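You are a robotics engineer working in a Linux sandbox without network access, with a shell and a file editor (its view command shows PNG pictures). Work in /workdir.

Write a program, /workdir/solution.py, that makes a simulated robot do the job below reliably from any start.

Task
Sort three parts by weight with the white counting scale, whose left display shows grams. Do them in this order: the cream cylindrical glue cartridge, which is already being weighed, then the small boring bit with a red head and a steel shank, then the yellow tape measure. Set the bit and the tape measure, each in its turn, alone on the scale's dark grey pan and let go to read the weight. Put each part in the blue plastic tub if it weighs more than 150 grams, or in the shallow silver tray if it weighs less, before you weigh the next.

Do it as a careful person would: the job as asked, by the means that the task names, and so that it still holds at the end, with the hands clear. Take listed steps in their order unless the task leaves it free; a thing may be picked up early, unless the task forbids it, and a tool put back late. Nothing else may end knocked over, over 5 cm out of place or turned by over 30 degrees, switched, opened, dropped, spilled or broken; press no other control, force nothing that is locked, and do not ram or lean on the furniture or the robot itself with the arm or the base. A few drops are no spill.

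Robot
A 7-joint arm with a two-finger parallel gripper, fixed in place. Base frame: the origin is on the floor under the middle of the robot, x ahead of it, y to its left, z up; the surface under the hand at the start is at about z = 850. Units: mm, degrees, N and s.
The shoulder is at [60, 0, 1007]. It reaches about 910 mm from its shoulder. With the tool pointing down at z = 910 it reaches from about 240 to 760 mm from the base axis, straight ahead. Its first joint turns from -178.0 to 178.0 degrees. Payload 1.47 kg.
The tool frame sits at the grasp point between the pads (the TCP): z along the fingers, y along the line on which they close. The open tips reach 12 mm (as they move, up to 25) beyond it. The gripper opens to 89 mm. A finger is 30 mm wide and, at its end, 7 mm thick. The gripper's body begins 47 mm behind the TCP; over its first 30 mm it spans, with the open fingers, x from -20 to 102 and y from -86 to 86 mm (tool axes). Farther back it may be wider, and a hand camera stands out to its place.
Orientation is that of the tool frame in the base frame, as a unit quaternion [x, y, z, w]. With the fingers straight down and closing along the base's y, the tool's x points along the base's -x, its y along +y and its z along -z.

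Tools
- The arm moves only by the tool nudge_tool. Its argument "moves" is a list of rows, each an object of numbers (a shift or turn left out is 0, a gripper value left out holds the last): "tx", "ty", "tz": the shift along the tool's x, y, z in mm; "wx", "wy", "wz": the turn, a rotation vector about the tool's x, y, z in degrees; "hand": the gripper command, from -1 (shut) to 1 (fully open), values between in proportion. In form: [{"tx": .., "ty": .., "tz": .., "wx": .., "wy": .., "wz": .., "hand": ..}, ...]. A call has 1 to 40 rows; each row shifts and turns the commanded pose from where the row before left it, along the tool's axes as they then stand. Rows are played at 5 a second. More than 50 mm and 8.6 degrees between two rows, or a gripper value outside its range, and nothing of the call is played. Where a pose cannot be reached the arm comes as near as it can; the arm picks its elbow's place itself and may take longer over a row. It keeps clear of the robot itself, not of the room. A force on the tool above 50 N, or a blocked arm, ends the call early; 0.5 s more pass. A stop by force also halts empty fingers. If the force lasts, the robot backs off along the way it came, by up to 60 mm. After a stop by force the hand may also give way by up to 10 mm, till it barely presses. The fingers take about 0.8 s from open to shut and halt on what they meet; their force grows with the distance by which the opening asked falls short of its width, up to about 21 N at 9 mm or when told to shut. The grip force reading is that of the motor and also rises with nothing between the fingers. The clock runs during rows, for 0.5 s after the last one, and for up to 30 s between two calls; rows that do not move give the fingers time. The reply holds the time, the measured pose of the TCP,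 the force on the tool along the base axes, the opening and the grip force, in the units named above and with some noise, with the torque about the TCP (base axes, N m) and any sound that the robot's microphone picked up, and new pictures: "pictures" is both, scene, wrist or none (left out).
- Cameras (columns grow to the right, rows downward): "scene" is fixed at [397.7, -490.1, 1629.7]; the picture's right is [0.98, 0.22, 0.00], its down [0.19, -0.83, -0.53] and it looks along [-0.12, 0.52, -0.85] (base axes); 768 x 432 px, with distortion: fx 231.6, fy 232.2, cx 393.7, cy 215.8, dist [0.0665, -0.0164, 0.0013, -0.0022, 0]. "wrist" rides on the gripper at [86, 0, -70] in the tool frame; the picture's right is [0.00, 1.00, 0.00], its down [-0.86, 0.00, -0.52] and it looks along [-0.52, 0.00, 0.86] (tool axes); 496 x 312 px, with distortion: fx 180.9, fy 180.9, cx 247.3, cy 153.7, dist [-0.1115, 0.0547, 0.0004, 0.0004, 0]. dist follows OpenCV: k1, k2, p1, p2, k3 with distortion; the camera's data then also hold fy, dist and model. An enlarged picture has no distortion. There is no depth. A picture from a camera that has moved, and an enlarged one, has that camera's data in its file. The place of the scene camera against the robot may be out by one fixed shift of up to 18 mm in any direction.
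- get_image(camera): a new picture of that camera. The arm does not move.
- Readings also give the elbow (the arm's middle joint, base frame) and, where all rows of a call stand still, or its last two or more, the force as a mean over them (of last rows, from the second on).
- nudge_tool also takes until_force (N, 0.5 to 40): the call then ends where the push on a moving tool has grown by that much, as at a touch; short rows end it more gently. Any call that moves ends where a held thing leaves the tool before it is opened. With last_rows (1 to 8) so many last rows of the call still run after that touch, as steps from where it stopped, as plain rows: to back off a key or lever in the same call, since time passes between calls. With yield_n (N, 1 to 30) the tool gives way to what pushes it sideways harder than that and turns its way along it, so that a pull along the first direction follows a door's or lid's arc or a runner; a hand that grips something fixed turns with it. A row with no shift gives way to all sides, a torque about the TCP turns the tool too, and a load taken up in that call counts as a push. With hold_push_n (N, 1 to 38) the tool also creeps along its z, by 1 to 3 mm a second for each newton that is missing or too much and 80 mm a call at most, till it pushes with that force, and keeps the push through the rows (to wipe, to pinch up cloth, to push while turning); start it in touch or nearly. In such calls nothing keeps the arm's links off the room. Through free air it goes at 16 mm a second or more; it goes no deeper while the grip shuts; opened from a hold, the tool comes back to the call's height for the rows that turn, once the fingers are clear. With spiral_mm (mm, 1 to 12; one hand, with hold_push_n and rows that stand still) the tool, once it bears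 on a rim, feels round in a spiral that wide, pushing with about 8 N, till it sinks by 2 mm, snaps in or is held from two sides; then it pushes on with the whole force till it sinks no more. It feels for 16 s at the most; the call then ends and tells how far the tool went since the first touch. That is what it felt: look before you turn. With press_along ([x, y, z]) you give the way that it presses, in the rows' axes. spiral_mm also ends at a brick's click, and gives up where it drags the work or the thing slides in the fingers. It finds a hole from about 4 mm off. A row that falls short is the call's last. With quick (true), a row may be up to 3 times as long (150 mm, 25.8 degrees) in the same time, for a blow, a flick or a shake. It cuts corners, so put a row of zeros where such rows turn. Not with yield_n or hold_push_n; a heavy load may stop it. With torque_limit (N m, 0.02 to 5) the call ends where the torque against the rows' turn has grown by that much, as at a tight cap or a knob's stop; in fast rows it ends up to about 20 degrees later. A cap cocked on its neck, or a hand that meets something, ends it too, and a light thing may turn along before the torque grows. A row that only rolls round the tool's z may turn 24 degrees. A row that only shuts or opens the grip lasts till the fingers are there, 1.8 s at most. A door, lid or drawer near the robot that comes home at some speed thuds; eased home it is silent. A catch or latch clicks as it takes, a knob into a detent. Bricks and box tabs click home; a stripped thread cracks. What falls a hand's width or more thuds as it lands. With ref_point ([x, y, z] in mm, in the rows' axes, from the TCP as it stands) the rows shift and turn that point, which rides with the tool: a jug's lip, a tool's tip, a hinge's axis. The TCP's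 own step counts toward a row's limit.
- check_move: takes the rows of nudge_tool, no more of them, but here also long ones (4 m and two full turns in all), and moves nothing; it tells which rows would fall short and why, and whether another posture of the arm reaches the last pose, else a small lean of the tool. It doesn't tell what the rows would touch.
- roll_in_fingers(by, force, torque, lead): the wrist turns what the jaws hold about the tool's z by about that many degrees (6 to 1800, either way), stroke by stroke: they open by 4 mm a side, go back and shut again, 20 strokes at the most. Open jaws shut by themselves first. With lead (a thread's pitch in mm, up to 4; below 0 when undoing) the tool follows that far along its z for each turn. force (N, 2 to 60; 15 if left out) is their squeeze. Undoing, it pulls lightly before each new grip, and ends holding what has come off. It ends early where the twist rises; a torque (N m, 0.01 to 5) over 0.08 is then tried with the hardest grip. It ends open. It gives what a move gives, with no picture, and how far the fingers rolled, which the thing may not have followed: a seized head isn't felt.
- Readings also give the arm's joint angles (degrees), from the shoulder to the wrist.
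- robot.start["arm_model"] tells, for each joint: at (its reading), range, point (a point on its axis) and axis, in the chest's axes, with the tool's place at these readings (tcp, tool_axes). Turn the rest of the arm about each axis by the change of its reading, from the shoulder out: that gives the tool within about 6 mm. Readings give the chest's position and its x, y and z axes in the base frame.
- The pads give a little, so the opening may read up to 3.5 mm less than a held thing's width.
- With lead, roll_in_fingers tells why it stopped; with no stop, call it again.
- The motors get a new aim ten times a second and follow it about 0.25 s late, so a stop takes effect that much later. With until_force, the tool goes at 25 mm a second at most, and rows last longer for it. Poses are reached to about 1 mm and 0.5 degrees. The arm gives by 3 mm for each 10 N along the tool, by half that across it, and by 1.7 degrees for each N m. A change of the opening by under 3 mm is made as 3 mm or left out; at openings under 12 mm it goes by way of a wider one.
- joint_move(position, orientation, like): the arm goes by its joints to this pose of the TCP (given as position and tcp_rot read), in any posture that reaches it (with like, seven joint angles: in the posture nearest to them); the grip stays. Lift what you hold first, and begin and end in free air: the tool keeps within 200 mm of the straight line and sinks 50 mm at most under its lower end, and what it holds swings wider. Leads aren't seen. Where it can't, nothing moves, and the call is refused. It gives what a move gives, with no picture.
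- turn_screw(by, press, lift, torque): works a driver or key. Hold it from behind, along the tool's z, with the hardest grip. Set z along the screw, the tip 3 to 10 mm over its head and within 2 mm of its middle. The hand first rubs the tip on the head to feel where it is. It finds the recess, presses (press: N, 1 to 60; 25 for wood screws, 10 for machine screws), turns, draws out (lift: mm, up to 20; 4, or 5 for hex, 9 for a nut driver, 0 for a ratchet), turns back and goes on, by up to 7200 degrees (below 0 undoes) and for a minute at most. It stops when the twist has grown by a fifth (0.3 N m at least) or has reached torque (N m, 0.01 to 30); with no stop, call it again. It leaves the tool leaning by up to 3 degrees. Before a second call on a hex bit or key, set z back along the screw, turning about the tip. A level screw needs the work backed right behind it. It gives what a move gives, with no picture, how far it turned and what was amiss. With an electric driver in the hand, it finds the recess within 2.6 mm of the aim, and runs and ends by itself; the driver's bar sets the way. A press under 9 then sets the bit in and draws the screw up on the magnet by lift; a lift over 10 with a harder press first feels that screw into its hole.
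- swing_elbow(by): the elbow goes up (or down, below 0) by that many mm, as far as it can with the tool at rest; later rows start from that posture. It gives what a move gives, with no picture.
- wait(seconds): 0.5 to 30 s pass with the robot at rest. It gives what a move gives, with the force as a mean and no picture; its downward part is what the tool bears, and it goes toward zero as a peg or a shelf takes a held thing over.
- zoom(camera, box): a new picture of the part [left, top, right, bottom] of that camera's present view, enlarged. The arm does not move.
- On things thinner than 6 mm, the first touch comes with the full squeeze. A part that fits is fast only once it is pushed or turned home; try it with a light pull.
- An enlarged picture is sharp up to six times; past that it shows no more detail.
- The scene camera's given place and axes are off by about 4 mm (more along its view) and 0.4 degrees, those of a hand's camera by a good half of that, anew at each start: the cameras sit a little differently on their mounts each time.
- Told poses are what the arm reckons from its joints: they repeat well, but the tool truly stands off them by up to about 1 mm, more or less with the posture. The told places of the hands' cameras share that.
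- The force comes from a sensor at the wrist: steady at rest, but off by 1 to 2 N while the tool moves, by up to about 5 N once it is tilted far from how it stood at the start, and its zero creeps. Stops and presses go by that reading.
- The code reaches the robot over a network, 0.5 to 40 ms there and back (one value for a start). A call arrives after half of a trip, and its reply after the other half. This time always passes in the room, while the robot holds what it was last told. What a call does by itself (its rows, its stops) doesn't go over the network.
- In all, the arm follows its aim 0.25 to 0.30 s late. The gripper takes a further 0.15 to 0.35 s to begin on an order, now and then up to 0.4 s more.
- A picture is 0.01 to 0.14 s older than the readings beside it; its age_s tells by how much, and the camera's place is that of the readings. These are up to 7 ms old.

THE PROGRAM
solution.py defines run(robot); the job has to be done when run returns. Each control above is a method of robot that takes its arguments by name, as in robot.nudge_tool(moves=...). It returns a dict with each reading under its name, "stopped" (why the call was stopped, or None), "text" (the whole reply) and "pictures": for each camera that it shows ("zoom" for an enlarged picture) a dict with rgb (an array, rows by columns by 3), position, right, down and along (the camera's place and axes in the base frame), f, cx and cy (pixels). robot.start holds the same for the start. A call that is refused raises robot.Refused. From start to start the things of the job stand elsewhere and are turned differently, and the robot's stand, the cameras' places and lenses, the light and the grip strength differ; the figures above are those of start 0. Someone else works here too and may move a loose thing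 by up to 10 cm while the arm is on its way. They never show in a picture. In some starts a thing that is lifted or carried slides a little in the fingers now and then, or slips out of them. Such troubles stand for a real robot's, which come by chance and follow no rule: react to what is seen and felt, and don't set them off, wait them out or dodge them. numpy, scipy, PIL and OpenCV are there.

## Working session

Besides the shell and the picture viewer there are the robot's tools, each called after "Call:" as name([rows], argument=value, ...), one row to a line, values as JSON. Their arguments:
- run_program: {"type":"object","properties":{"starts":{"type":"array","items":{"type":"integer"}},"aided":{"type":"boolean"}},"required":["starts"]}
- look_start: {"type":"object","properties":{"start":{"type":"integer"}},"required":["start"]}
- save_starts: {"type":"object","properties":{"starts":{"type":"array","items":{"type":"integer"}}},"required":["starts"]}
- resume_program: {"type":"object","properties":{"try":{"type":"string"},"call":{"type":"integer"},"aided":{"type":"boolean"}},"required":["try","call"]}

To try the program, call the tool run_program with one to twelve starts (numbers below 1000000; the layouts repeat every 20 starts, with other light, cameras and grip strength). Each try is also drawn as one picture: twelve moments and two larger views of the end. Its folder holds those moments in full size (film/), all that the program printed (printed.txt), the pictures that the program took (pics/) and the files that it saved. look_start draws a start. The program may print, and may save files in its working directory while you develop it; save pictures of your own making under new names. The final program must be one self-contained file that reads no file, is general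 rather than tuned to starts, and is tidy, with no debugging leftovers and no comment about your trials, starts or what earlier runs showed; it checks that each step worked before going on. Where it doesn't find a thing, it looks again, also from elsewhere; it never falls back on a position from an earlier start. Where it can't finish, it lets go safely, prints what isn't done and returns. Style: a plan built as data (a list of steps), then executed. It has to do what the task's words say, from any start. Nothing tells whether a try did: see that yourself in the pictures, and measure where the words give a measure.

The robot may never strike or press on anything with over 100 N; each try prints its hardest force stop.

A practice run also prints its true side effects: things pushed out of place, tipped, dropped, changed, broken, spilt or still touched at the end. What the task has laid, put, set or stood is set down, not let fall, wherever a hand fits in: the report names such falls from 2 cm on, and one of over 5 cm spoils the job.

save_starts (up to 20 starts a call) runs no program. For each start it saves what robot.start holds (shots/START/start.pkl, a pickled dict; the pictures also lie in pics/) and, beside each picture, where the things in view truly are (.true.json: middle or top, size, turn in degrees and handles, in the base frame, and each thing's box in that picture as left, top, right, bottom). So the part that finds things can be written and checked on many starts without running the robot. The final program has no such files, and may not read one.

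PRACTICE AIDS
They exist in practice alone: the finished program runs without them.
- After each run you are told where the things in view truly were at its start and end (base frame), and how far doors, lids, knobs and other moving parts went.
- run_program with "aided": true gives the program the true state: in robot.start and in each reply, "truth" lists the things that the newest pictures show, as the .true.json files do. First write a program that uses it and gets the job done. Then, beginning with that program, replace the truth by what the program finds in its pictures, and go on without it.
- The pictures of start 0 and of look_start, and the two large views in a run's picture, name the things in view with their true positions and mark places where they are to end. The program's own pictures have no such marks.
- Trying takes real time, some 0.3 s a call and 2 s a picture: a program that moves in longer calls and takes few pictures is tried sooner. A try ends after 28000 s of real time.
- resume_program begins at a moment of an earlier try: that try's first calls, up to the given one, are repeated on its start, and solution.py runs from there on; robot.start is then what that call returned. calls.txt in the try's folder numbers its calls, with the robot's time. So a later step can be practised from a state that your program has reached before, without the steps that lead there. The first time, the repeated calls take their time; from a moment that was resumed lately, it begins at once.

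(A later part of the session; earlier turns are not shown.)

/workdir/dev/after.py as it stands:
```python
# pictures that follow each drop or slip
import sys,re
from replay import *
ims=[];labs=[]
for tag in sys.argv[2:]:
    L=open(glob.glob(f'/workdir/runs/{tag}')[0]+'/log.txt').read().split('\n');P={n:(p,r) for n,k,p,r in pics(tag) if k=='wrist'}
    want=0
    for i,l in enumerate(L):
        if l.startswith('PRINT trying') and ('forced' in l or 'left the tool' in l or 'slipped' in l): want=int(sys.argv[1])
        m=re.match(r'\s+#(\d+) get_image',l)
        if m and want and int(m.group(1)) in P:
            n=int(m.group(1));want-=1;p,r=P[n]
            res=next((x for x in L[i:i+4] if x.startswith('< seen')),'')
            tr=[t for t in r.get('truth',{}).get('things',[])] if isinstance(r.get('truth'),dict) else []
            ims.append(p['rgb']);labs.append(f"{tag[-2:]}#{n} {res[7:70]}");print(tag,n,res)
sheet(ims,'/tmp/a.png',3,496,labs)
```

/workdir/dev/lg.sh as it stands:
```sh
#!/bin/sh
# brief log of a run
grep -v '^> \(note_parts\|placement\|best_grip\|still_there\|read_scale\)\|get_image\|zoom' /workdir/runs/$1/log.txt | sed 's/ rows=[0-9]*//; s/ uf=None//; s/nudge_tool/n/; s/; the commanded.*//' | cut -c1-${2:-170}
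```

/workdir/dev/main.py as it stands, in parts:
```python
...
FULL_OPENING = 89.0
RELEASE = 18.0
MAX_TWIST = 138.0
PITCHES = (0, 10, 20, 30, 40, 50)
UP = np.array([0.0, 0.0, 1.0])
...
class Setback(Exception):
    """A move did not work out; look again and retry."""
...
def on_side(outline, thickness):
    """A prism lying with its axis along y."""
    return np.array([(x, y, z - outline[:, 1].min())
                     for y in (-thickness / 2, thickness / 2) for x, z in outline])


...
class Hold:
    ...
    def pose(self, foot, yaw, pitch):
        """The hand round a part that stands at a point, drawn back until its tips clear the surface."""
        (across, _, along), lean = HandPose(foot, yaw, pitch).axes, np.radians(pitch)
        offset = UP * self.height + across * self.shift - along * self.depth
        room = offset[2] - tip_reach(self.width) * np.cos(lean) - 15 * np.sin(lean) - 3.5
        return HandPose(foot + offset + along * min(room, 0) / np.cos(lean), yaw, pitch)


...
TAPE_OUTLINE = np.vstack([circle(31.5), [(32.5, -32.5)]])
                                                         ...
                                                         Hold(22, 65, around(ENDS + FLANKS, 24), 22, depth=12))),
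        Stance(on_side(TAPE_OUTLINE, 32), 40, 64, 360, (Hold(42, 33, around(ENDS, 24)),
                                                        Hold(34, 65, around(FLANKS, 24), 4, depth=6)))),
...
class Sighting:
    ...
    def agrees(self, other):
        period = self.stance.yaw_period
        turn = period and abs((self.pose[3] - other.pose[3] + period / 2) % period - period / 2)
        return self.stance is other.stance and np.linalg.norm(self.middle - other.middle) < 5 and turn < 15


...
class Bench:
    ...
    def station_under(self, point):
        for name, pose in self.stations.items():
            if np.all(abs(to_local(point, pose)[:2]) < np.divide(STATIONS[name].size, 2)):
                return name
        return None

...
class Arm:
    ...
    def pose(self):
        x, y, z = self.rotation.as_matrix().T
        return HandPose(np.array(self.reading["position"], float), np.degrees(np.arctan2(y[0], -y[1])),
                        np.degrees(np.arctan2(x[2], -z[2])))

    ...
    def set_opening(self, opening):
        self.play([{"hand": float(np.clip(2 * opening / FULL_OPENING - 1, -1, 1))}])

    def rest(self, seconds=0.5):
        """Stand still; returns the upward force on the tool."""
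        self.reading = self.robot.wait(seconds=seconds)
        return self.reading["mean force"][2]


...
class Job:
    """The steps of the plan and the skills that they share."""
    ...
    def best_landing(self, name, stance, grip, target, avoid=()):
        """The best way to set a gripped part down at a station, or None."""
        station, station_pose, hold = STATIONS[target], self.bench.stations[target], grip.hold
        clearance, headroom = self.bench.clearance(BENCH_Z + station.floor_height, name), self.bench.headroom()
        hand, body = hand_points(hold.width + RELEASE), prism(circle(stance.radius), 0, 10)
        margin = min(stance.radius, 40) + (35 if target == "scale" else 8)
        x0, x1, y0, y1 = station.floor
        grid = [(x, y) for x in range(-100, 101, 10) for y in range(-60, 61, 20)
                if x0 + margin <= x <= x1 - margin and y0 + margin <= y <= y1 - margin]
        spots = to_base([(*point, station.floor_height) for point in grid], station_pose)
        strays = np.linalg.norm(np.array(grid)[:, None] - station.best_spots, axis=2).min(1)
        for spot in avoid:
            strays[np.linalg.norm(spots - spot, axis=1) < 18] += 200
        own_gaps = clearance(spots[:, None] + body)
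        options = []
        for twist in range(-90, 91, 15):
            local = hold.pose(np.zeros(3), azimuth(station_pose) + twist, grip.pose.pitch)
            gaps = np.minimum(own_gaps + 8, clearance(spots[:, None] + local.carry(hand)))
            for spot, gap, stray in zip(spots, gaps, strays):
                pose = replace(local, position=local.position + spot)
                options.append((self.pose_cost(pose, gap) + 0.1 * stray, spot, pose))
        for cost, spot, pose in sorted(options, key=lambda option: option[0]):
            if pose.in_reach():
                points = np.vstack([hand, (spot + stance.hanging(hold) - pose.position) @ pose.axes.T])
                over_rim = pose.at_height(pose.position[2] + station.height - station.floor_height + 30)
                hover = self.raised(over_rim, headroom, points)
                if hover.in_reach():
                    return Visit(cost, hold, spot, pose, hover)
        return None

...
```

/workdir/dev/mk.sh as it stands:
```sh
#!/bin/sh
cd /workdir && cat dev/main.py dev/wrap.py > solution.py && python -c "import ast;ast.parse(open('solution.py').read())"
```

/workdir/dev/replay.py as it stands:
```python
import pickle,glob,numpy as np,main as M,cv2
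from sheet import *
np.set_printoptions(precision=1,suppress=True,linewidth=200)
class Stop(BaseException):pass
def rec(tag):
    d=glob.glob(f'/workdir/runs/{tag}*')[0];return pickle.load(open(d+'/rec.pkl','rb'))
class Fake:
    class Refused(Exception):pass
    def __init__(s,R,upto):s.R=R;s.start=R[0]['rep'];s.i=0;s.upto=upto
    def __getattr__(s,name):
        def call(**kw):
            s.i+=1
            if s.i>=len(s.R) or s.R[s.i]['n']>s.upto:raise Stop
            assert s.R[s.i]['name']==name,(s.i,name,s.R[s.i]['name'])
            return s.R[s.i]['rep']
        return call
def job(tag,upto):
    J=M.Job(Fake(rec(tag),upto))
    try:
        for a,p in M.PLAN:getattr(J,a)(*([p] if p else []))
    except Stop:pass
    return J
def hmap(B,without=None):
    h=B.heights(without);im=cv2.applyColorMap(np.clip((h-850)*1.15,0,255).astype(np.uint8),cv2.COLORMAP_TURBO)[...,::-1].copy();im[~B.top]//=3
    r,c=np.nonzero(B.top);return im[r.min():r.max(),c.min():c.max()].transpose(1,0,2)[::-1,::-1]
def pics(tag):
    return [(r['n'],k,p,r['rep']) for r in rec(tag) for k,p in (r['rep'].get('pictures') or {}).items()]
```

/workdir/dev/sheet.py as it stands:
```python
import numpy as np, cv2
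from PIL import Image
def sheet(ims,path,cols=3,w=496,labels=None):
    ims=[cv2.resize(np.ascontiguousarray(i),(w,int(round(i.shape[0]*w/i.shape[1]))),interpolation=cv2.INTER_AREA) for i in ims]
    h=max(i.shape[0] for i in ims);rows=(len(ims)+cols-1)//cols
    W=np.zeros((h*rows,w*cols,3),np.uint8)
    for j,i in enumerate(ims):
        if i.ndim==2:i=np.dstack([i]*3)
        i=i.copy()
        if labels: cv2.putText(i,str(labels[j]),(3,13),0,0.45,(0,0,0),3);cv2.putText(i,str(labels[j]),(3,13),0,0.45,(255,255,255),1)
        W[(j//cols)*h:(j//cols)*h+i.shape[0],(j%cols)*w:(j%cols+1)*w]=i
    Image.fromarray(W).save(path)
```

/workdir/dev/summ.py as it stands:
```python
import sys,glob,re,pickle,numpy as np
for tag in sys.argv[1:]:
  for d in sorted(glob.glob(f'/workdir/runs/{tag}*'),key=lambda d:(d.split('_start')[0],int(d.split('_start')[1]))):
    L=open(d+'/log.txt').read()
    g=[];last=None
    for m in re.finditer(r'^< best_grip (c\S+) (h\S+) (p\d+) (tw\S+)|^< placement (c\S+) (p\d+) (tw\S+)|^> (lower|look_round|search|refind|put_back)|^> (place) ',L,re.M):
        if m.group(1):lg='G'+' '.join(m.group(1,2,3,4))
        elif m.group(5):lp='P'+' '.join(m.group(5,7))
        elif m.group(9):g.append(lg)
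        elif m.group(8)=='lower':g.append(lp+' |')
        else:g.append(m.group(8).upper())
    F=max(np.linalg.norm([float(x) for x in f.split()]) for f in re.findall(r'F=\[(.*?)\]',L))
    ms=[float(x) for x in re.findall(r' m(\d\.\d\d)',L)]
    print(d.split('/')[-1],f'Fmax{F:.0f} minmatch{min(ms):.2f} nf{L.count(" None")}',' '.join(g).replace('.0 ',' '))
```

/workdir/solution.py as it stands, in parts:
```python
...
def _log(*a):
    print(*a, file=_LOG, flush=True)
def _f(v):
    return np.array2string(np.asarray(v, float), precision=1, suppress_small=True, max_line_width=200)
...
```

Call:
run_program(starts=[59,60,61,62,64], aided=true)

```text
start 59: the program ran to its end; ended at 462 s after 256 calls; force stops 0; side effects: none; picture: runs/014_start59/film.png
truly, at the start (base frame, mm): glue cartridge middle [652.0, 97.0, 966.0], turned 38.0 degrees; picking tub middle [685.0, -182.0, 885.0], turned -179.0 degrees; hinge boring bit middle [462.0, 225.0, 881.0], turned 18.0 degrees; scale pan top [740.0, 100.0, 936.0], turned -90.0 degrees; drip tray middle [703.0, -429.0, 870.0], turned 26.0 degrees; tape measure middle [411.0, -356.0, 867.0], turned 95.0 degrees; piece weight dial middle [488.0, 0.0, 895.0], turned to -0.0 degrees (shut -60.0, open 60.0)
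truly, at the end (base frame, mm): glue cartridge middle [637.0, -189.0, 884.0], turned 18.0 degrees; picking tub middle [685.0, -192.0, 885.0], turned -176.0 degrees; hinge boring bit middle [723.0, -443.0, 866.0], turned 109.0 degrees; scale pan top [740.0, 100.0, 936.0], turned -90.0 degrees; drip tray middle [703.0, -429.0, 870.0], turned 26.0 degrees; tape measure middle [734.0, -189.0, 887.0], turned 163.0 degrees; piece weight dial middle [488.0, 0.0, 895.0], turned to -0.0 degrees (shut -60.0, open 60.0); tare button middle [540.0, 190.0, 944.0], slid to -0.0 (shut 0.0, open 4.0)
truly, parts that move: piece weight dial turns from -60 (shut) to 60 (open) degrees: -0 at the start, -0 to -0 on the way, -0 at the end; tare button slides from 0 (shut) to 4 (open) mm: -0 at the start, -0 to -0 on the way, -0 at the end; scale pan slides from -2 (shut) to 8 (open) mm: 0.2 at the start, -0 to 0.2 on the way, -0 at the end; print button slides from 0 (shut) to 4 (open) mm: -0 at the start, -0 to -0 on the way, -0 at the end; printer lid turns from 0 (shut) to 95 (open) degrees: -0 at the start, -0 to -0 on the way, -0 at the end; third bottom third small parts cabinet drawer slides from 0 (shut) to 125 (open) mm: 0 at the start, 0 to 0 on the way, 0 at the end; third bottom right small parts cabinet drawer slides from 0 (shut) to 125 (open) mm: 0 at the start, 0 to 0 on the way, 0 at the end; third bottom second small parts cabinet drawer slides from 0 (shut) to 125 (open) mm: 0 at the start, 0 to 0 on the way, 0 at the end
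glue cartridge: 197 g, for the tub
trying again: forced drop
trying again: forced drop
boring bit: 90 g, for the tray
trying again: forced drop
tape measure: 200 g, for the tub

start 60: the program ran to its end; ended at 497 s after 278 calls; force stops 0; side effects: none; picture: runs/014_start60/film.png
truly, at the start (base frame, mm): glue cartridge middle [548.0, 31.0, 966.0], turned -31.0 degrees; picking tub middle [620.0, -230.0, 885.0], turned -180.0 degrees; hinge boring bit middle [592.0, 295.0, 881.0], turned -16.0 degrees; scale pan top [640.0, 50.0, 936.0], turned -90.0 degrees; drip tray middle [512.0, -503.0, 870.0], turned -46.0 degrees; tape measure middle [348.0, -255.0, 867.0], turned 153.0 degrees; tare button middle [440.0, 140.0, 944.0], slid to -0.0 (shut 0.0, open 4.0); piece weight dial middle [388.0, -50.0, 895.0], turned to -0.0 degrees (shut -60.0, open 60.0); scale pan middle [640.0, 50.0, 930.0], slid to 0.2 (shut -2.0, open 8.0); counting scale middle [600.0, 50.0, 894.0], turned -90.0 degrees
truly, at the end (base frame, mm): glue cartridge middle [553.0, -257.0, 885.0], turned 55.0 degrees; picking tub middle [627.0, -232.0, 885.0], turned 178.0 degrees; hinge boring bit middle [512.0, -505.0, 885.0], turned 87.0 degrees; scale pan top [640.0, 50.0, 936.0], turned -90.0 degrees; drip tray middle [512.0, -503.0, 870.0], turned -46.0 degrees; tape measure middle [676.0, -233.0, 871.0], turned 142.0 degrees; piece weight dial middle [388.0, -50.0, 895.0], turned to -0.0 degrees (shut -60.0, open 60.0); scale pan middle [640.0, 50.0, 930.0], slid to -0.0 (shut -2.0, open 8.0); tare button middle [440.0, 140.0, 944.0], slid to -0.0 (shut 0.0, open 4.0); counting scale middle [600.0, 50.0, 894.0], turned -90.0 degrees
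truly, parts that move: tare button slides from 0 (shut) to 4 (open) mm: -0 at the start, -0 to -0 on the way, -0 at the end; piece weight dial turns from -60 (shut) to 60 (open) degrees: -0 at the start, -0 to -0 on the way, -0 at the end; scale pan slides from -2 (shut) to 8 (open) mm: 0.2 at the start, -0 to 0.2 on the way, -0 at the end; print button slides from 0 (shut) to 4 (open) mm: -0 at the start, -0 to -0 on the way, -0 at the end; printer lid turns from 0 (shut) to 95 (open) degrees: -0 at the start, -0 to -0 on the way, -0 at the end
glue cartridge: 197 g, for the tub
trying again: forced drop
trying again: stopped in row 7: the held thing left the tool; the commanded pose is now the measured one
trying again: the fingers closed to 0.0 mm
boring bit: 90 g, for the tray
trying again: forced drop
trying again: stopped in row 6: the held thing left the tool; the commanded pose is now the measured one
trying again: forced drop
tape measure: 200 g, for the tub

start 61: the program ran to its end; ended at 421 s after 239 calls; force stops 0; side effects: none; picture: runs/014_start61/film.png
truly, at the start (base frame, mm): glue cartridge middle [599.0, 107.0, 966.0], turned 4.0 degrees; picking tub middle [640.0, -190.0, 885.0], turned 87.0 degrees; hinge boring bit middle [400.0, 518.0, 881.0], turned -43.0 degrees; scale pan top [690.0, 100.0, 936.0], turned -90.0 degrees; drip tray middle [545.0, -500.0, 870.0], turned -63.0 degrees; tape measure middle [368.0, -339.0, 867.0], turned -87.0 degrees; tare button middle [490.0, 190.0, 944.0], slid to -0.0 (shut 0.0, open 4.0); print button middle [604.0, 415.0, 931.0], slid to -0.0 (shut 0.0, open 4.0); piece weight dial middle [438.0, 0.0, 895.0], turned to -0.0 degrees (shut -60.0, open 60.0); counting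 scale middle [650.0, 100.0, 894.0], turned -90.0 degrees; scale pan middle [690.0, 100.0, 930.0], slid to 0.2 (shut -2.0, open 8.0)
truly, at the end (base frame, mm): glue cartridge middle [637.0, -241.0, 884.0], turned -89.0 degrees; picking tub middle [640.0, -190.0, 885.0], turned 87.0 degrees; hinge boring bit middle [544.0, -498.0, 885.0], turned -103.0 degrees; scale pan top [690.0, 100.0, 936.0], turned -90.0 degrees; drip tray middle [545.0, -500.0, 870.0], turned -63.0 degrees; tape measure middle [645.0, -142.0, 871.0], turned -62.0 degrees; piece weight dial middle [438.0, 0.0, 895.0], turned to -0.0 degrees (shut -60.0, open 60.0); tare button middle [490.0, 190.0, 944.0], slid to -0.0 (shut 0.0, open 4.0)
truly, parts that move: tare button slides from 0 (shut) to 4 (open) mm: -0 at the start, -0 to -0 on the way, -0 at the end; print button slides from 0 (shut) to 4 (open) mm: -0 at the start, -0 to -0 on the way, -0 at the end; piece weight dial turns from -60 (shut) to 60 (open) degrees: -0 at the start, -0 to -0 on the way, -0 at the end; scale pan slides from -2 (shut) to 8 (open) mm: 0.2 at the start, -0 to 0.2 on the way, -0 at the end; printer lid turns from 0 (shut) to 95 (open) degrees: -0 at the start, -0 to -0 on the way, -0 at the end; third bottom right small parts cabinet drawer slides from 0 (shut) to 125 (open) mm: 0 at the start, 0 to 0 on the way, 0 at the end; third bottom third small parts cabinet drawer slides from 0 (shut) to 125 (open) mm: 0 at the start, 0 to 0 on the way, 0 at the end; third bottom second small parts cabinet drawer slides from 0 (shut) to 125 (open) mm: 0 at the start, 0 to 0 on the way, 0 at the end
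glue cartridge: 197 g, for the tub
trying again: forced drop
boring bit: 90 g, for the tray
trying again: forced drop
trying again: stopped in row 6: the held thing left the tool; the commanded pose is now the measured one
trying again: forced drop
tape measure: 200 g, for the tub

start 62: the program ran to its end; ended at 366 s after 203 calls; force stops 0; side effects: glue slug was dropped, not set down; glue cartridge was let fall 12 cm into its place; picture: runs/014_start62/film.png
truly, at the start (base frame, mm): glue cartridge middle [622.0, 12.0, 966.0], turned 63.0 degrees; picking tub middle [628.0, -222.0, 885.0], turned -164.0 degrees; hinge boring bit middle [407.0, 106.0, 881.0], turned 121.0 degrees; scale pan top [690.0, 100.0, 936.0], turned -90.0 degrees; drip tray middle [622.0, -503.0, 870.0], turned 54.0 degrees; tape measure middle [397.0, -243.0, 867.0], turned -148.0 degrees; piece weight dial middle [438.0, 0.0, 895.0], turned to -0.0 degrees (shut -60.0, open 60.0); tare button middle [490.0, 190.0, 944.0], slid to -0.0 (shut 0.0, open 4.0)
truly, at the end (base frame, mm): glue cartridge middle [677.0, -205.0, 884.0], turned 124.0 degrees; picking tub middle [628.0, -220.0, 885.0], turned -163.0 degrees; hinge boring bit middle [625.0, -503.0, 885.0], turned 79.0 degrees; scale pan top [690.0, 100.0, 936.0], turned -90.0 degrees; drip tray middle [622.0, -503.0, 870.0], turned 54.0 degrees; tape measure middle [592.0, -232.0, 871.0], turned 158.0 degrees; piece weight dial middle [438.0, 0.0, 895.0], turned to -0.0 degrees (shut -60.0, open 60.0)
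truly, parts that move: piece weight dial turns from -60 (shut) to 60 (open) degrees: -0 at the start, -0 to -0 on the way, -0 at the end; tare button slides from 0 (shut) to 4 (open) mm: -0 at the start, -0 to -0 on the way, -0 at the end; scale pan slides from -2 (shut) to 8 (open) mm: 0.2 at the start, -0 to 0.2 on the way, -0 at the end; print button slides from 0 (shut) to 4 (open) mm: -0 at the start, -0 to -0 on the way, -0 at the end; repair wax stick drawer slides from 0 (shut) to 440 (open) mm: 0 at the start, 0 to 0 on the way, 0 at the end; third bottom right small parts cabinet drawer slides from 0 (shut) to 125 (open) mm: 0 at the start, 0 to 0 on the way, 0 at the end; third bottom third small parts cabinet drawer slides from 0 (shut) to 125 (open) mm: 0 at the start, 0 to 0 on the way, 0 at the end; printer lid turns from 0 (shut) to 95 (open) degrees: -0 at the start, -0 to -0 on the way, -0 at the end
glue cartridge: 198 g, for the tub
trying again: forced drop
trying again: forced drop
boring bit: 90 g, for the tray
tape measure: 200 g, for the tub

start 64: the program ran to its end; ended at 721 s after 379 calls; force stops 0; side effects: none; picture: runs/014_start64/film.png
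truly, at the start (base frame, mm): glue cartridge middle [660.0, 63.0, 966.0], turned -50.0 degrees; picking tub middle [670.0, -230.0, 885.0], turned -180.0 degrees; hinge boring bit middle [459.0, 223.0, 881.0], turned 100.0 degrees; scale pan top [690.0, 50.0, 936.0], turned -90.0 degrees; drip tray middle [437.0, -649.0, 870.0], turned -129.0 degrees; tape measure middle [382.0, -308.0, 867.0], turned 118.0 degrees; piece weight dial middle [438.0, -50.0, 895.0], turned to -0.0 degrees (shut -60.0, open 60.0); tare button middle [490.0, 140.0, 944.0], slid to -0.0 (shut 0.0, open 4.0); counting scale middle [650.0, 50.0, 894.0], turned -90.0 degrees; scale pan middle [690.0, 50.0, 930.0], slid to 0.2 (shut -2.0, open 8.0)
truly, at the end (base frame, mm): glue cartridge middle [721.0, -259.0, 885.0], turned -135.0 degrees; picking tub middle [672.0, -253.0, 885.0], turned -173.0 degrees; hinge boring bit middle [425.0, -631.0, 866.0], turned 27.0 degrees; scale pan top [690.0, 50.0, 936.0], turned -90.0 degrees; drip tray middle [437.0, -649.0, 870.0], turned -129.0 degrees; tape measure middle [623.0, -257.0, 887.0], turned 97.0 degrees; piece weight dial middle [438.0, -50.0, 895.0], turned to -0.0 degrees (shut -60.0, open 60.0); tare button middle [490.0, 140.0, 944.0], slid to -0.0 (shut 0.0, open 4.0); scale pan middle [690.0, 50.0, 930.0], slid to -0.0 (shut -2.0, open 8.0); counting scale middle [650.0, 50.0, 894.0], turned -90.0 degrees
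truly, parts that move: piece weight dial turns from -60 (shut) to 60 (open) degrees: -0 at the start, -0 to -0 on the way, -0 at the end; tare button slides from 0 (shut) to 4 (open) mm: -0 at the start, -0 to -0 on the way, -0 at the end; scale pan slides from -2 (shut) to 8 (open) mm: 0.2 at the start, -0 to 0.4 on the way, -0 at the end; print button slides from 0 (shut) to 4 (open) mm: -0 at the start, -0 to -0 on the way, -0 at the end; printer lid turns from 0 (shut) to 95 (open) degrees: -0 at the start, -0 to -0 on the way, -0 at the end
glue cartridge: 197 g, for the tub
trying again: forced drop
trying again: forced drop
trying again: stopped in row 7: the held thing left the tool; the commanded pose is now the measured one
trying again: stopped in row 6: the held thing left the tool; the commanded pose is now the measured one
trying again: the fingers closed to 9.6 mm
boring bit: 90 g, for the tray
tape measure: 200 g, for the tub
trying again: forced drop
trying again: the tape measure does not stay put
trying again: stopped in row 6: the held thing left the tool; the commanded pose is now the measured one
```

```bash
cd /workdir/dev; f(){ ./lg.sh $1 150 | sed 's/ j=.*\]//' | awk "/$2/{f=1} f" | grep 'DROP\|PRINT\|seen\|best_grip\|uf=\|placement\|search\|still\|rows=1 ' | head -$3; echo; }; f 014_start62 'DROP glue' 16; f 014_start60 'DROP boring' 16;  f 014_start64 'DROP tape' 52 | cut -c1-75; python after.py 1 014_start59 014_start60 014_start61 014_start62 014_start64 >/dev/null
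```

```text
DROP glue cartridge [ 663.8 -152.6 1009.4]
PRINT trying again: forced drop
< seen v1 glue s0 [ 660.2 -160.9  854.     0. ] m0.98
< best_grip c10.9 h48/62 p0 tw-60 yaw-75 hover959
< best_grip c10.9 h48/62 p0 tw-60 yaw-75 hover959
< seen v1 glue None
< seen v1 glue s0 [ 660.2 -160.7  854.     0. ] m0.98
   #56 n uf=5 t=98.8 p=[ 660.4 -161.1  901.9] w=88.7 F=[ 0.6  0.  -0.1]  
< still_there True
< placement c0.3 p0 tw12 [ 677.1 -204.9  902. ] hover998
< still_there True
   #62 n uf=2.5 t=115.5 p=[ 677.4 -205.4  902.2] w=61.5 F=[ 0.3  0.3 -1.7] stopped in row 34: the force on the tool c
< seen v1 glue s0 [ 676.8 -206.2  854.     0. ] m0.99
< seen v1 bori s0 [406.5 106.1 850.    0. ] m0.98
< best_grip c3.1 h46/10 p10 tw-20 yaw-3 hover970
< seen v1 bori s0 [406.5 106.1 850.    0. ] m0.94

DROP boring bit [ 565.8 -153.7 1017. ]
PRINT trying again: forced drop
< seen v1 bori s0 [ 570.3 -172.8  854.     0. ] m0.96
< best_grip c25.2 h60/10s p10 tw109 yaw91 hover961
< best_grip c25.2 h60/10s p10 tw109 yaw91 hover961
< seen v1 bori s0 [ 571.2 -174.   854.     0. ] m0.78
   #158 n uf=5 t=291.1 p=[ 571.2 -166.2  914.9] w=38.0 F=[-0.3  0.1 -0.1]  
< still_there True
< placement c0.0 p10 tw0 [ 517.  -509.3  914.2] hover981
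< still_there True
   #164 n uf=2.5 t=307.9 p=[ 516.1 -510.1  915. ] w=10.0 F=[-0.6  0.  -0.2] stopped in row 25: the force on the tool
< seen v1 bori s0 [ 510.3 -505.8  853.     0. ] m0.97
< seen v1 tape s0 [ 348.1 -257.   850.   153.7] m0.96
< best_grip c0.3 h18/65 p0 tw15 yaw334 hover929
< seen v1 tape s0 [ 348.9 -257.2  850.   154.3] m0.97
   #179 n uf=5 t=329.9 p=[ 348.8 -257.   872. ] w=88.8 F=[-0.4 -0.3  0.1]  

DROP tape measure [ 631.1 -109.3 1003. ]
PRINT trying again: forced drop
< seen v1 tape s1 [ 636.  -135.7  850.   183.7] m0.81
< best_grip c20.0 h34/65s p0 tw-74 yaw274 hover959
< best_grip c20.0 h34/65s p0 tw-74 yaw274 hover959
< seen v1 tape None
< seen v1 tape s1 [ 635.9 -134.1  850.     2.1] m0.86
< best_grip c20.0 h34/65s p0 tw-75 yaw272 hover959
< best_grip c20.0 h34/65s p0 tw-75 yaw272 hover959
< seen v1 tape None
< seen v1 tape s1 [ 636.1 -134.   850.   182. ] m0.84
< best_grip c20.0 h34/65s p0 tw-76 yaw272 hover959
< best_grip c20.0 h34/65s p0 tw-76 yaw272 hover959
< seen v1 tape None
< seen v1 tape s1 [ 635.7 -134.1  850.     2.2] m0.86
< best_grip c20.0 h34/65s p0 tw-75 yaw272 hover959
< best_grip c20.0 h34/65s p0 tw-75 yaw272 hover959
< seen v1 tape None
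< seen v1 tape s1 [ 635.9 -134.2  850.   182.1] m0.84
PRINT trying again: the tape measure does not stay put
< seen v1 tape s1 [ 635.9 -134.4  850.     2.4] m0.85
< best_grip c20.0 h34/65s p0 tw-75 yaw272 hover959
< best_grip c20.0 h34/65s p0 tw-75 yaw272 hover959
< seen v1 tape None
< seen v1 tape s1 [ 635.9 -134.2  850.     2.4] m0.84
   #322 n uf=5 t=616.3 p=[ 635.6 -127.5  889.8] w=88.9 F=[-0.1  0.3  0.3]  
PRINT trying again: stopped in row 6: the held thing left the tool
< seen v1 tape s1 [ 727.6 -129.2  850.     3.1] m0.84
< best_grip c47.6 h34/65s p10 tw-77 yaw273 hover975
< best_grip c47.6 h34/65s p10 tw-77 yaw273 hover975
< seen v1 tape None
< seen v1 tape s1 [ 726.5 -128.9  850.     3.5] m0.84
   #344 n uf=5 t=660.7 p=[ 727.2 -121.7  890.4] w=88.9 F=[-0.4  0.2  0.6]  
< placement c0.9 p10 tw33 [ 613.7 -259.6  892.7] hover1007
< still_there True
   #349 n uf=2.5 t=678.3 p=[ 615.7 -258.8  894.7] w=67.6 F=[-0.3 -0.3  0.1]
< seen v1 tape s1 [ 620.8 -258.4  854.   277.2] m0.87
< seen v1 tape s1 [ 620.5 -258.6  854.    97.4] m0.88
< seen v1 tape s1 [ 620.7 -258.4  854.    97.2] m0.86
< seen v1 bori s1 [ 435.1 -650.4  853.    30.8] m0.82
< seen v1 bori s1 [ 435.  -650.8  853.    29.6] m0.84
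< seen v1 glue s1 [ 719.8 -259.2  854.    45.6] m0.89
< seen v1 glue s1 [ 719.5 -259.2  854.    45.5] m0.90
```

```bash
cd /workdir/runs; for d in 014_*; do echo $d; awk '/^DROP/{printf "  %s -> ",$0; f=1} f&&/^< seen/&&!/None/{print $0; f=0}' $d/log.txt; done; grep -B3 -A1 "stopped in row 9: the held" 013_start64/log.txt | grep '#' | cut -c1-110; grep DROP 013_start64/log.txt 013_start61/log.txt 013_start62/log.txt; cat 011_start9/printed.txt | head -20; tail -3 011_start9/calls.txt | cut -c1-200
```

```text
014_start59
  DROP glue cartridge [ 643.2  -19.  1025.5] -> < seen v1 glue s0 [642.9 -22.3 936.    0. ] m0.98
  DROP boring bit [ 485.1  209.8 1035.8] -> < seen v1 bori s1 [385.7 207.  850.   79.5] m0.61
  DROP tape measure [ 572.6  -97.9 1002.9] -> < seen v1 tape s1 [573.5 -69.2 850.  189.9] m0.84
014_start60
  DROP glue cartridge [ 633.3 -152.5 1009.4] -> < seen v1 glue s1 [ 635.  -172.4  854.    -1.3] m0.83
  DROP boring bit [ 565.8 -153.7 1017. ] -> < seen v1 bori s0 [ 570.3 -172.8  854.     0. ] m0.96
  DROP tape measure [ 467.1 -113.  1003. ] -> < seen v1 tape s0 [ 443.  -144.2  850.   261.8] m0.91
014_start61
  DROP glue cartridge [ 611.7  -27.6 1025.4] -> < seen v1 glue s0 [611.7 -30.7 936.    0. ] m0.76
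  DROP boring bit [ 623.5  -88.9 1025.5] -> < seen v1 bori s0 [622.6 -90.  854.    0. ] m0.98
  DROP tape measure [ 380.7 -311.1 1132.9] -> < seen v1 tape s0 [ 423.  -308.7  850.    -0.8] m0.94
014_start62
  DROP glue cartridge [ 663.8 -152.6 1009.4] -> < seen v1 glue s0 [ 660.2 -160.9  854.     0. ] m0.98
  DROP boring bit [ 441.   105.5 1033. ] -> < seen v1 bori s0 [430.  106.6 850.    0. ] m0.97
014_start64
  DROP glue cartridge [ 615.6 -149.8 1009.4] -> < seen v1 glue s1 [ 601.5 -164.6  854.     5. ] m0.86
  DROP boring bit [ 494.3  190.  1050. ] -> < seen v1 bori s1 [485.9 220.  850.   11.7] m0.65
  DROP tape measure [ 631.1 -109.3 1003. ] -> < seen v1 tape s1 [ 636.  -135.7  850.   183.7] m0.81
   #103 nudge_tool rows=36 uf=None t=188.1 p=[ 593.4 -127.4 1031.2] w=0.0 F=[-1.  -0.4 -0.4] j=[7, -1, -20, 11
013_start64/log.txt:DROP glue cartridge [ 630.1 -151.1 1009.4]
013_start64/log.txt:DROP boring bit [ 486.2  197.4 1033. ]
013_start61/log.txt:DROP glue cartridge [ 618.6  -74.4 1025.4]
013_start61/log.txt:DROP boring bit [ 561.3  241.1 1033. ]
013_start62/log.txt:DROP boring bit [ 440.2  177.1 1047.1]
013_start62/log.txt:DROP tape measure [ 599.1 -145.7  994.4]
glue cartridge: 197 g, for the tub
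trying again: stopped in row 6: the held thing left the tool; the commanded pose is now the measured one
boring bit: 90 g, for the tray
trying again: the boring bit cannot be set down
tape measure: 200 g, for the tub
trying again: stopped in row 15: the held thing left the tool; the commanded pose is now the measured one
trying again: it is not in its bin
trying again: the tape measure cannot be set down
trying again: the tape measure is not to be seen
trying again: the tape measure is not to be seen
trying again: the tape measure is not to be seen
trying again: the tape measure is not to be seen
trying again: the tape measure is not to be seen
stopped: too many failed attempts
not done: sort tape measure, confirm
393 622.3 s nudge_tool
394 624.3 s wait
395 627.6 s nudge_tool
```

```bash
cd /workdir/dev; python - <<'E'
s=open('main.py').read()
def rep(a,b,n=1):
    global s
    assert s.count(a)==n,(s.count(a),a)
    s=s.replace(a,b)
rep('''        for spot in avoid:
            strays[np.linalg.norm(spots - spot, axis=1) < 18] += 200
''','''        for spot in [*avoid, *[grip.spot] * (name in self.fallen)]:
            strays += 8 * np.maximum(FRESH_SPOT - np.linalg.norm(spots - spot, axis=1), 0)
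''')
rep('''RELEASE = 18.0
''','''RELEASE = 18.0
FRESH_SPOT = 60.0
''')
rep("on_side(TAPE_OUTLINE, 32), 40, 64, 360,","on_side(TAPE_OUTLINE, 32), 40, 64, 360,")
rep('''        period = self.stance.yaw_period
''','''        period = min(self.stance.yaw_period, 180)
''')
open('main.py','w').write(s)
E
cat > drop2.py <<'E'

# ---- dev: forced drops over the bins
_DROPS=[]
_lower0=Job.lower
def _lower(self, rest):
    if self.load.name not in _DROPS and self.bench.station_under(rest.position) in ("tub","tray"):
        _DROPS.append(self.load.name); _log("DROP",self.load.name,_f(self.arm.pose.position))
        self.arm.set_opening(self.arm.opening+10); self.arm.set_opening(0)
        raise Setback("forced drop")
    return _lower0(self, rest)
Job.lower=_lower
E
./mk.sh; cat drop2.py >> ../solution.py
```

```text
(no output)
```

Call:
run_program(starts=[65,71,78], aided=true)

```text
start 65: the program ran to its end; ended at 492 s after 260 calls; force stops 0; side effects: tape was dropped, not set down; tape measure was let fall 7 cm into its place; picture: runs/015_start65/film.png
truly, at the start (base frame, mm): glue cartridge middle [543.0, 112.0, 966.0], turned -134.0 degrees; picking tub middle [620.0, -130.0, 885.0], turned -180.0 degrees; hinge boring bit middle [429.0, 454.0, 881.0], turned -177.0 degrees; scale pan top [640.0, 150.0, 936.0], turned -90.0 degrees; drip tray middle [526.0, -430.0, 870.0], turned 50.0 degrees; tape measure middle [337.0, -1.0, 867.0], turned -58.0 degrees; piece weight dial middle [388.0, 50.0, 895.0], turned to -0.0 degrees (shut -60.0, open 60.0)
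truly, at the end (base frame, mm): glue cartridge middle [669.0, -130.0, 884.0], turned -153.0 degrees; picking tub middle [620.0, -130.0, 885.0], turned -180.0 degrees; hinge boring bit middle [565.0, -383.0, 885.0], turned -158.0 degrees; scale pan top [640.0, 150.0, 936.0], turned -90.0 degrees; drip tray middle [526.0, -430.0, 870.0], turned 50.0 degrees; tape measure middle [592.0, -111.0, 871.0], turned -20.0 degrees; piece weight dial middle [388.0, 50.0, 895.0], turned to -0.0 degrees (shut -60.0, open 60.0); scale pan middle [640.0, 150.0, 930.0], slid to -0.0 (shut -2.0, open 8.0); tare button middle [440.0, 240.0, 944.0], slid to -0.0 (shut 0.0, open 4.0); counting scale middle [600.0, 150.0, 894.0], turned -90.0 degrees
truly, parts that move: piece weight dial turns from -60 (shut) to 60 (open) degrees: -0 at the start, -0 to -0 on the way, -0 at the end; scale pan slides from -2 (shut) to 8 (open) mm: 0.2 at the start, -0 to 0.4 on the way, -0 at the end; tare button slides from 0 (shut) to 4 (open) mm: -0 at the start, -0 to -0 on the way, -0 at the end; print button slides from 0 (shut) to 4 (open) mm: -0 at the start, -0 to -0 on the way, -0 at the end; printer lid turns from 0 (shut) to 95 (open) degrees: -0 at the start, -0 to -0 on the way, -0 at the end
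glue cartridge: 197 g, for the tub
trying again: forced drop
boring bit: 90 g, for the tray
trying again: forced drop
tape measure: 200 g, for the tub
trying again: forced drop
trying again: the tub came along

start 71: the program ran to its end; ended at 464 s after 262 calls; force stops 0; side effects: tape was dropped, not set down; tape measure was let fall 9 cm into its place; picture: runs/015_start71/film.png
truly, at the start (base frame, mm): glue cartridge middle [648.0, 65.0, 966.0], turned -82.0 degrees; picking tub middle [620.0, -180.0, 885.0], turned 180.0 degrees; hinge boring bit middle [305.0, 557.0, 881.0], turned -94.0 degrees; scale pan top [640.0, 100.0, 936.0], turned -90.0 degrees; drip tray middle [435.0, -454.0, 870.0], turned -48.0 degrees; tape measure middle [342.0, -144.0, 867.0], turned -118.0 degrees; tare button middle [440.0, 190.0, 944.0], slid to -0.0 (shut 0.0, open 4.0)
truly, at the end (base frame, mm): glue cartridge middle [572.0, -177.0, 884.0], turned -97.0 degrees; picking tub middle [620.0, -180.0, 885.0], turned -180.0 degrees; hinge boring bit middle [396.0, -408.0, 885.0], turned 173.0 degrees; scale pan top [640.0, 100.0, 936.0], turned -90.0 degrees; drip tray middle [435.0, -454.0, 870.0], turned -48.0 degrees; tape measure middle [652.0, -160.0, 871.0], turned -50.0 degrees; piece weight dial middle [388.0, 0.0, 895.0], turned to -0.0 degrees (shut -60.0, open 60.0); scale pan middle [640.0, 100.0, 930.0], slid to -0.0 (shut -2.0, open 8.0)
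truly, parts that move: tare button slides from 0 (shut) to 4 (open) mm: -0 at the start, -0 to -0 on the way, -0 at the end; piece weight dial turns from -60 (shut) to 60 (open) degrees: -0 at the start, -0 to -0 on the way, -0 at the end; scale pan slides from -2 (shut) to 8 (open) mm: 0.2 at the start, -0 to 0.4 on the way, -0 at the end; print button slides from 0 (shut) to 4 (open) mm: -0 at the start, -0 to -0 on the way, -0 at the end; printer lid turns from 0 (shut) to 95 (open) degrees: -0 at the start, -0 to -0 on the way, -0 at the end; third bottom third small parts cabinet drawer slides from 0 (shut) to 125 (open) mm: 0 at the start, 0 to 0 on the way, 0 at the end; third bottom right small parts cabinet drawer slides from 0 (shut) to 125 (open) mm: 0 at the start, 0 to 0 on the way, 0 at the end; third bottom second small parts cabinet drawer slides from 0 (shut) to 125 (open) mm: 0 at the start, 0 to 0 on the way, 0 at the end
glue cartridge: 197 g, for the tub
trying again: forced drop
boring bit: 90 g, for the tray
trying again: stopped in row 9: the held thing left the tool; the commanded pose is now the measured one
trying again: forced drop
tape measure: 200 g, for the tub
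trying again: stopped in row 7: the held thing left the tool; the commanded pose is now the measured one
trying again: forced drop

start 78: the program ran to its end; ended at 474 s after 265 calls; force stops 0; side effects: tape was dropped, not set down; tape measure was let fall 9 cm into its place; picture: runs/015_start78/film.png
truly, at the start (base frame, mm): glue cartridge middle [737.0, 190.0, 966.0], turned -24.0 degrees; picking tub middle [670.0, -180.0, 885.0], turned -180.0 degrees; hinge boring bit middle [422.0, 500.0, 881.0], turned -102.0 degrees; scale pan top [690.0, 100.0, 936.0], turned -90.0 degrees; drip tray middle [646.0, -543.0, 870.0], turned -105.0 degrees; tape measure middle [419.0, -211.0, 867.0], turned 83.0 degrees; piece weight dial middle [438.0, 0.0, 895.0], turned to -0.0 degrees (shut -60.0, open 60.0)
truly, at the end (base frame, mm): glue cartridge middle [623.0, -181.0, 884.0], turned 5.0 degrees; picking tub middle [670.0, -180.0, 885.0], turned -180.0 degrees; hinge boring bit middle [639.0, -492.0, 885.0], turned 143.0 degrees; scale pan top [690.0, 100.0, 936.0], turned -90.0 degrees; drip tray middle [646.0, -543.0, 870.0], turned -105.0 degrees; tape measure middle [710.0, -161.0, 871.0], turned 143.0 degrees; piece weight dial middle [438.0, 0.0, 895.0], turned to -0.0 degrees (shut -60.0, open 60.0)
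truly, parts that move: piece weight dial turns from -60 (shut) to 60 (open) degrees: -0 at the start, -0 to -0 on the way, -0 at the end; tare button slides from 0 (shut) to 4 (open) mm: -0 at the start, -0 to -0 on the way, -0 at the end; scale pan slides from -2 (shut) to 8 (open) mm: 0.2 at the start, -0 to 0.4 on the way, -0 at the end; print button slides from 0 (shut) to 4 (open) mm: -0 at the start, -0 to -0 on the way, -0 at the end; printer lid turns from 0 (shut) to 95 (open) degrees: -0 at the start, -0 to -0 on the way, -0 at the end; third bottom second small parts cabinet drawer slides from 0 (shut) to 125 (open) mm: 0 at the start, 0 to 0 on the way, 0 at the end; third bottom third small parts cabinet drawer slides from 0 (shut) to 125 (open) mm: 0 at the start, 0 to 0 on the way, 0 at the end; third bottom right small parts cabinet drawer slides from 0 (shut) to 125 (open) mm: 0 at the start, 0 to 0 on the way, 0 at the end
glue cartridge: 197 g, for the tub
trying again: stopped in row 7: the held thing left the tool; the commanded pose is now the measured one
trying again: forced drop
trying again: stopped in row 6: the held thing left the tool; the commanded pose is now the measured one
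boring bit: 90 g, for the tray
trying again: forced drop
tape measure: 200 g, for the tub
trying again: stopped in row 7: the held thing left the tool; the commanded pose is now the measured one
trying again: forced drop
```

```bash
cd /workdir/runs; for d in 015_*; do echo $d; awk '/^DROP/{printf "  %s -> ",$0; f=1} f&&/^< seen/&&!/None/{print $0; f=0}' $d/log.txt; done; cd ../dev; python summ.py 015
```

```text
015_start65
  DROP glue cartridge [ 568.9 -128.7  987.8] -> < seen v1 glue s0 [ 569.3 -129.3  854.     0. ] m0.97
  DROP boring bit [ 527.2 -429.7  965.6] -> < seen v1 bori s0 [ 525.9 -430.   853.     0. ] m0.98
  DROP tape measure [ 570.  -129.4  973.3] -> < seen v1 tape s0 [ 571.5 -130.4  854.    63.2] m0.97
015_start71
  DROP glue cartridge [ 669.9 -177.7  988.9] -> < seen v1 glue s0 [ 668.  -177.4  854.     0. ] m0.99
  DROP boring bit [ 435.  -453.4  966.6] -> < seen v1 bori s0 [ 437.6 -453.5  853.     0. ] m0.96
  DROP tape measure [ 671.2 -178.2  971.9] -> < seen v1 tape s0 [ 678.  -180.8  854.   246.4] m0.98
015_start78
  DROP glue cartridge [ 717.  -180.3  989.3] -> < seen v1 glue s0 [ 716.5 -205.9  854.     0. ] m0.99
  DROP boring bit [ 647.7 -542.8  964.2] -> < seen v1 bori s0 [ 644.3 -545.4  853.     0. ] m0.97
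  DROP tape measure [ 719.8 -180.3  974.8] -> < seen v1 tape s0 [ 718.  -182.2  854.    60.8] m0.97
015_start65 Fmax3 minmatch0.72 nf1 Gc0 h38/62 p0 tw0 Gc0.7 h38/62 p0 tw-20 Pc0.3 tw-1 | Gc6.7 h46/10 p50 tw-30 Pc0 tw0 | Gc0 h46/10 p0 tw0 Gc0 h46/10 p0 tw0 Pc6.5 tw85 | LOOK_ROUND Gc15.4 h18/65s p0 tw-132 Pc0 tw0 | Gc0.2 h18/65 p0 tw-8 LOOK_ROUND PUT_BACK Pc3.9 tw-14 | LOOK_ROUND Gc26.5 h22/65 p0 tw53 Pc6.8 tw-1 | Pc35.5 tw-31 |
015_start71 Fmax2 minmatch0.67 nf1 Gc0 h38/62 p0 tw0 Gc0.6 h38/62 p0 tw-10 Pc0.3 tw2 | Gc0 h46/10 p0 tw0 Pc0 tw0 | Gc0 h46/10 p0 tw0 Gc0 h46/10 p0 tw0 Gc0 h46/10 p0 tw0 Pc4.5 tw0 | Gc0 h18/65 p0 tw-0 Pc0 tw0 | Gc0.1 h18/65 p0 tw-4 LOOK_ROUND Gc19.2 h18/65s p10 tw-7 Pc12.5 tw32 | Pc32.1 tw58 |
015_start78 Fmax3 minmatch0.64 nf0 Gc2.4 h38/62 p20 tw0 Gc8.8 h38/62 p10 tw-40 Pc0.3 tw1 | Gc0 h46/10 p0 tw0 Pc0 tw0 | Gc3.6 h46/10 p30 tw0 Gc3.6 h46/10 p30 tw0 Pc8.1 tw-33 | Gc0.5 h18/65 p0 tw26 Pc0 tw0 | Gc1.2 h18/65 p10 tw-0 Gc1.4 h18/65 p10 tw-8 LOOK_ROUND Gc17.2 h18/65s p10 tw-26 Pc11.9 tw2 | Pc36.7 tw58 |
```

```bash
cd /workdir/dev; f(){ ./lg.sh $1 150 | sed 's/ j=.*\]//; s/stopped.*//' | awk "/$2/{f=1} f" | grep 'DROP\|PRINT\|seen\|best_grip\|uf=\|placement\|search\|still\|rows=1 ' | head -$3; echo; }; f 015_start71 'DROP tape' 17; f 015_start78 'DROP tape' 17; f 015_start65 'DROP tape' 22; cat > t_a.py <<'E'
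from replay import *
import re
ims=[];labs=[]
for tag in ('015_start65','015_start71','015_start78'):
    L=open(f'/workdir/runs/{tag}/log.txt').read();L=L[L.index('DROP tape'):];P={n:p for n,k,p,r in pics(tag) if k=='wrist'}
    for n,res in re.findall(r'#(\d+) get_image\n< still_there (\w+)',L)[:3]:
        ims.append(P[int(n)]['rgb']);labs.append(f'{tag} {n} {res}')
sheet(ims,'/tmp/a.png',3,400,labs)
E
python t_a.py
```

```text
DROP tape measure [ 671.2 -178.2  971.9]
PRINT trying again: forced drop
< seen v1 tape s0 [ 678.  -180.8  854.   246.4] m0.98
< best_grip c19.2 h18/65s p10 tw-7 yaw336 hover933
< best_grip c19.2 h18/65s p10 tw-7 yaw336 hover933
< seen v1 tape s0 [ 676.9 -181.5  854.   249.6] m0.72
   #219 n uf=5 t=395.6 p=[ 670.  -178.3  878.5] w=88.4 F=[0.1 0.1 0.1]  
< still_there True
< placement c12.5 p10 tw32 [ 554.2 -180.1  878.5] hover989
< still_there True
   #226 n uf=2.5 t=408.0 p=[ 554.4 -180.4  947.5] w=67.1 F=[0.1 0.1 0.2] 
   #227 n uf=2.5 t=409.1 p=[ 554.2 -180.5  947.6] w=67.1 F=[ 0.   0.1 -1.1] 
< placement c32.1 p10 tw58 [ 646.2 -163.8  878.5] hover983
< still_there True
   #231 n uf=2.5 t=420.7 p=[ 645.9 -164.5  888.6] w=67.1 F=[-0.1  0.2 -1.4] 
   #232 n uf=2.5 t=421.7 p=[ 646.2 -164.9  888.6] w=67.1 F=[-0.3  0.  -1.2] 
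< seen v1 tape s0 [ 651.6 -158.   854.   311.9] m0.97

DROP tape measure [ 719.8 -180.3  974.8]
PRINT trying again: forced drop
< seen v1 tape s0 [ 718.  -182.2  854.    60.8] m0.97
< best_grip c17.2 h18/65s p10 tw-26 yaw319 hover953
< best_grip c17.2 h18/65s p10 tw-26 yaw319 hover953
< seen v1 tape s0 [ 716.9 -181.1  854.    64.4] m0.92
   #224 n uf=5 t=406.8 p=[ 712.1 -176.5  878.8] w=88.7 F=[ 1.   0.2 -0.9]  
< still_there True
< placement c11.9 p10 tw2 [ 602.  -178.2  878.5] hover989
< still_there True
   #230 n uf=2.5 t=417.9 p=[ 602.3 -178.9  939.7] w=69.2 F=[ 0.6  0.  -2.4] 
   #231 n uf=2.5 t=419.0 p=[ 602.5 -179.2  939.7] w=69.2 F=[ 1.   0.  -2.5] 
< placement c36.7 p10 tw58 [ 704.  -166.4  878.5] hover983
< still_there True
   #235 n uf=2.5 t=432.7 p=[ 702.8 -166.8  879.3] w=69.2 F=[ 0.7  0.3 -1.6] 
< seen v1 tape s0 [ 708.5 -163.3  854.   143.1] m0.98
< seen v1 tape s0 [ 708.4 -163.4  854.   142.5] m0.97

DROP tape measure [ 570.  -129.4  973.3]
PRINT trying again: forced drop
< seen v1 tape s0 [ 571.5 -130.4  854.    63.2] m0.97
< best_grip c23.7 h22/65 p0 tw-12 yaw333 hover933
< best_grip c23.7 h22/65 p0 tw-12 yaw333 hover933
< seen v1 tape s0 [ 569.2 -130.5  854.    73.9] m0.72
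   #196 n uf=5 t=377.7 p=[ 571.2 -130.   888.1] w=88.8 F=[ 0.2 -0.3  0. ]  
< still_there False
PRINT trying again: the tub came along
   #201 n uf=2.5 t=387.8 p=[ 571.1 -130.   888.5] w=67.2 F=[ 0.  -0.1 -2.1] 
   #202 n uf=2.5 t=388.8 p=[ 571.4 -130.   888.5] w=67.2 F=[-0.4 -0.1 -2.4] 
< seen v1 tape s0 [ 571.  -131.5  854.    62.9] m0.97
< best_grip c26.5 h22/65 p0 tw53 yaw39 hover933
< best_grip c26.5 h22/65 p0 tw53 yaw39 hover933
< seen v1 tape s0 [ 572.7 -131.4  854.    59. ] m0.88
   #219 n uf=5 t=425.3 p=[ 570.9 -131.   887.9] w=88.3 F=[ 0.5 -0.6 -0.5]  
< still_there True
< placement c6.8 p0 tw-1 [ 669.1 -129.7  888. ] hover988
< still_there True
   #225 n uf=2.5 t=437.3 p=[ 669.2 -129.6  948.2] w=65.7 F=[ 0.1 -0.2 -1.5] 
   #226 n uf=2.5 t=438.3 p=[ 669.3 -129.4  948. ] w=65.7 F=[ 0.1 -0.3 -1.6] 
< placement c35.5 p0 tw-31 [ 589.1 -109.6  888. ] hover988
```

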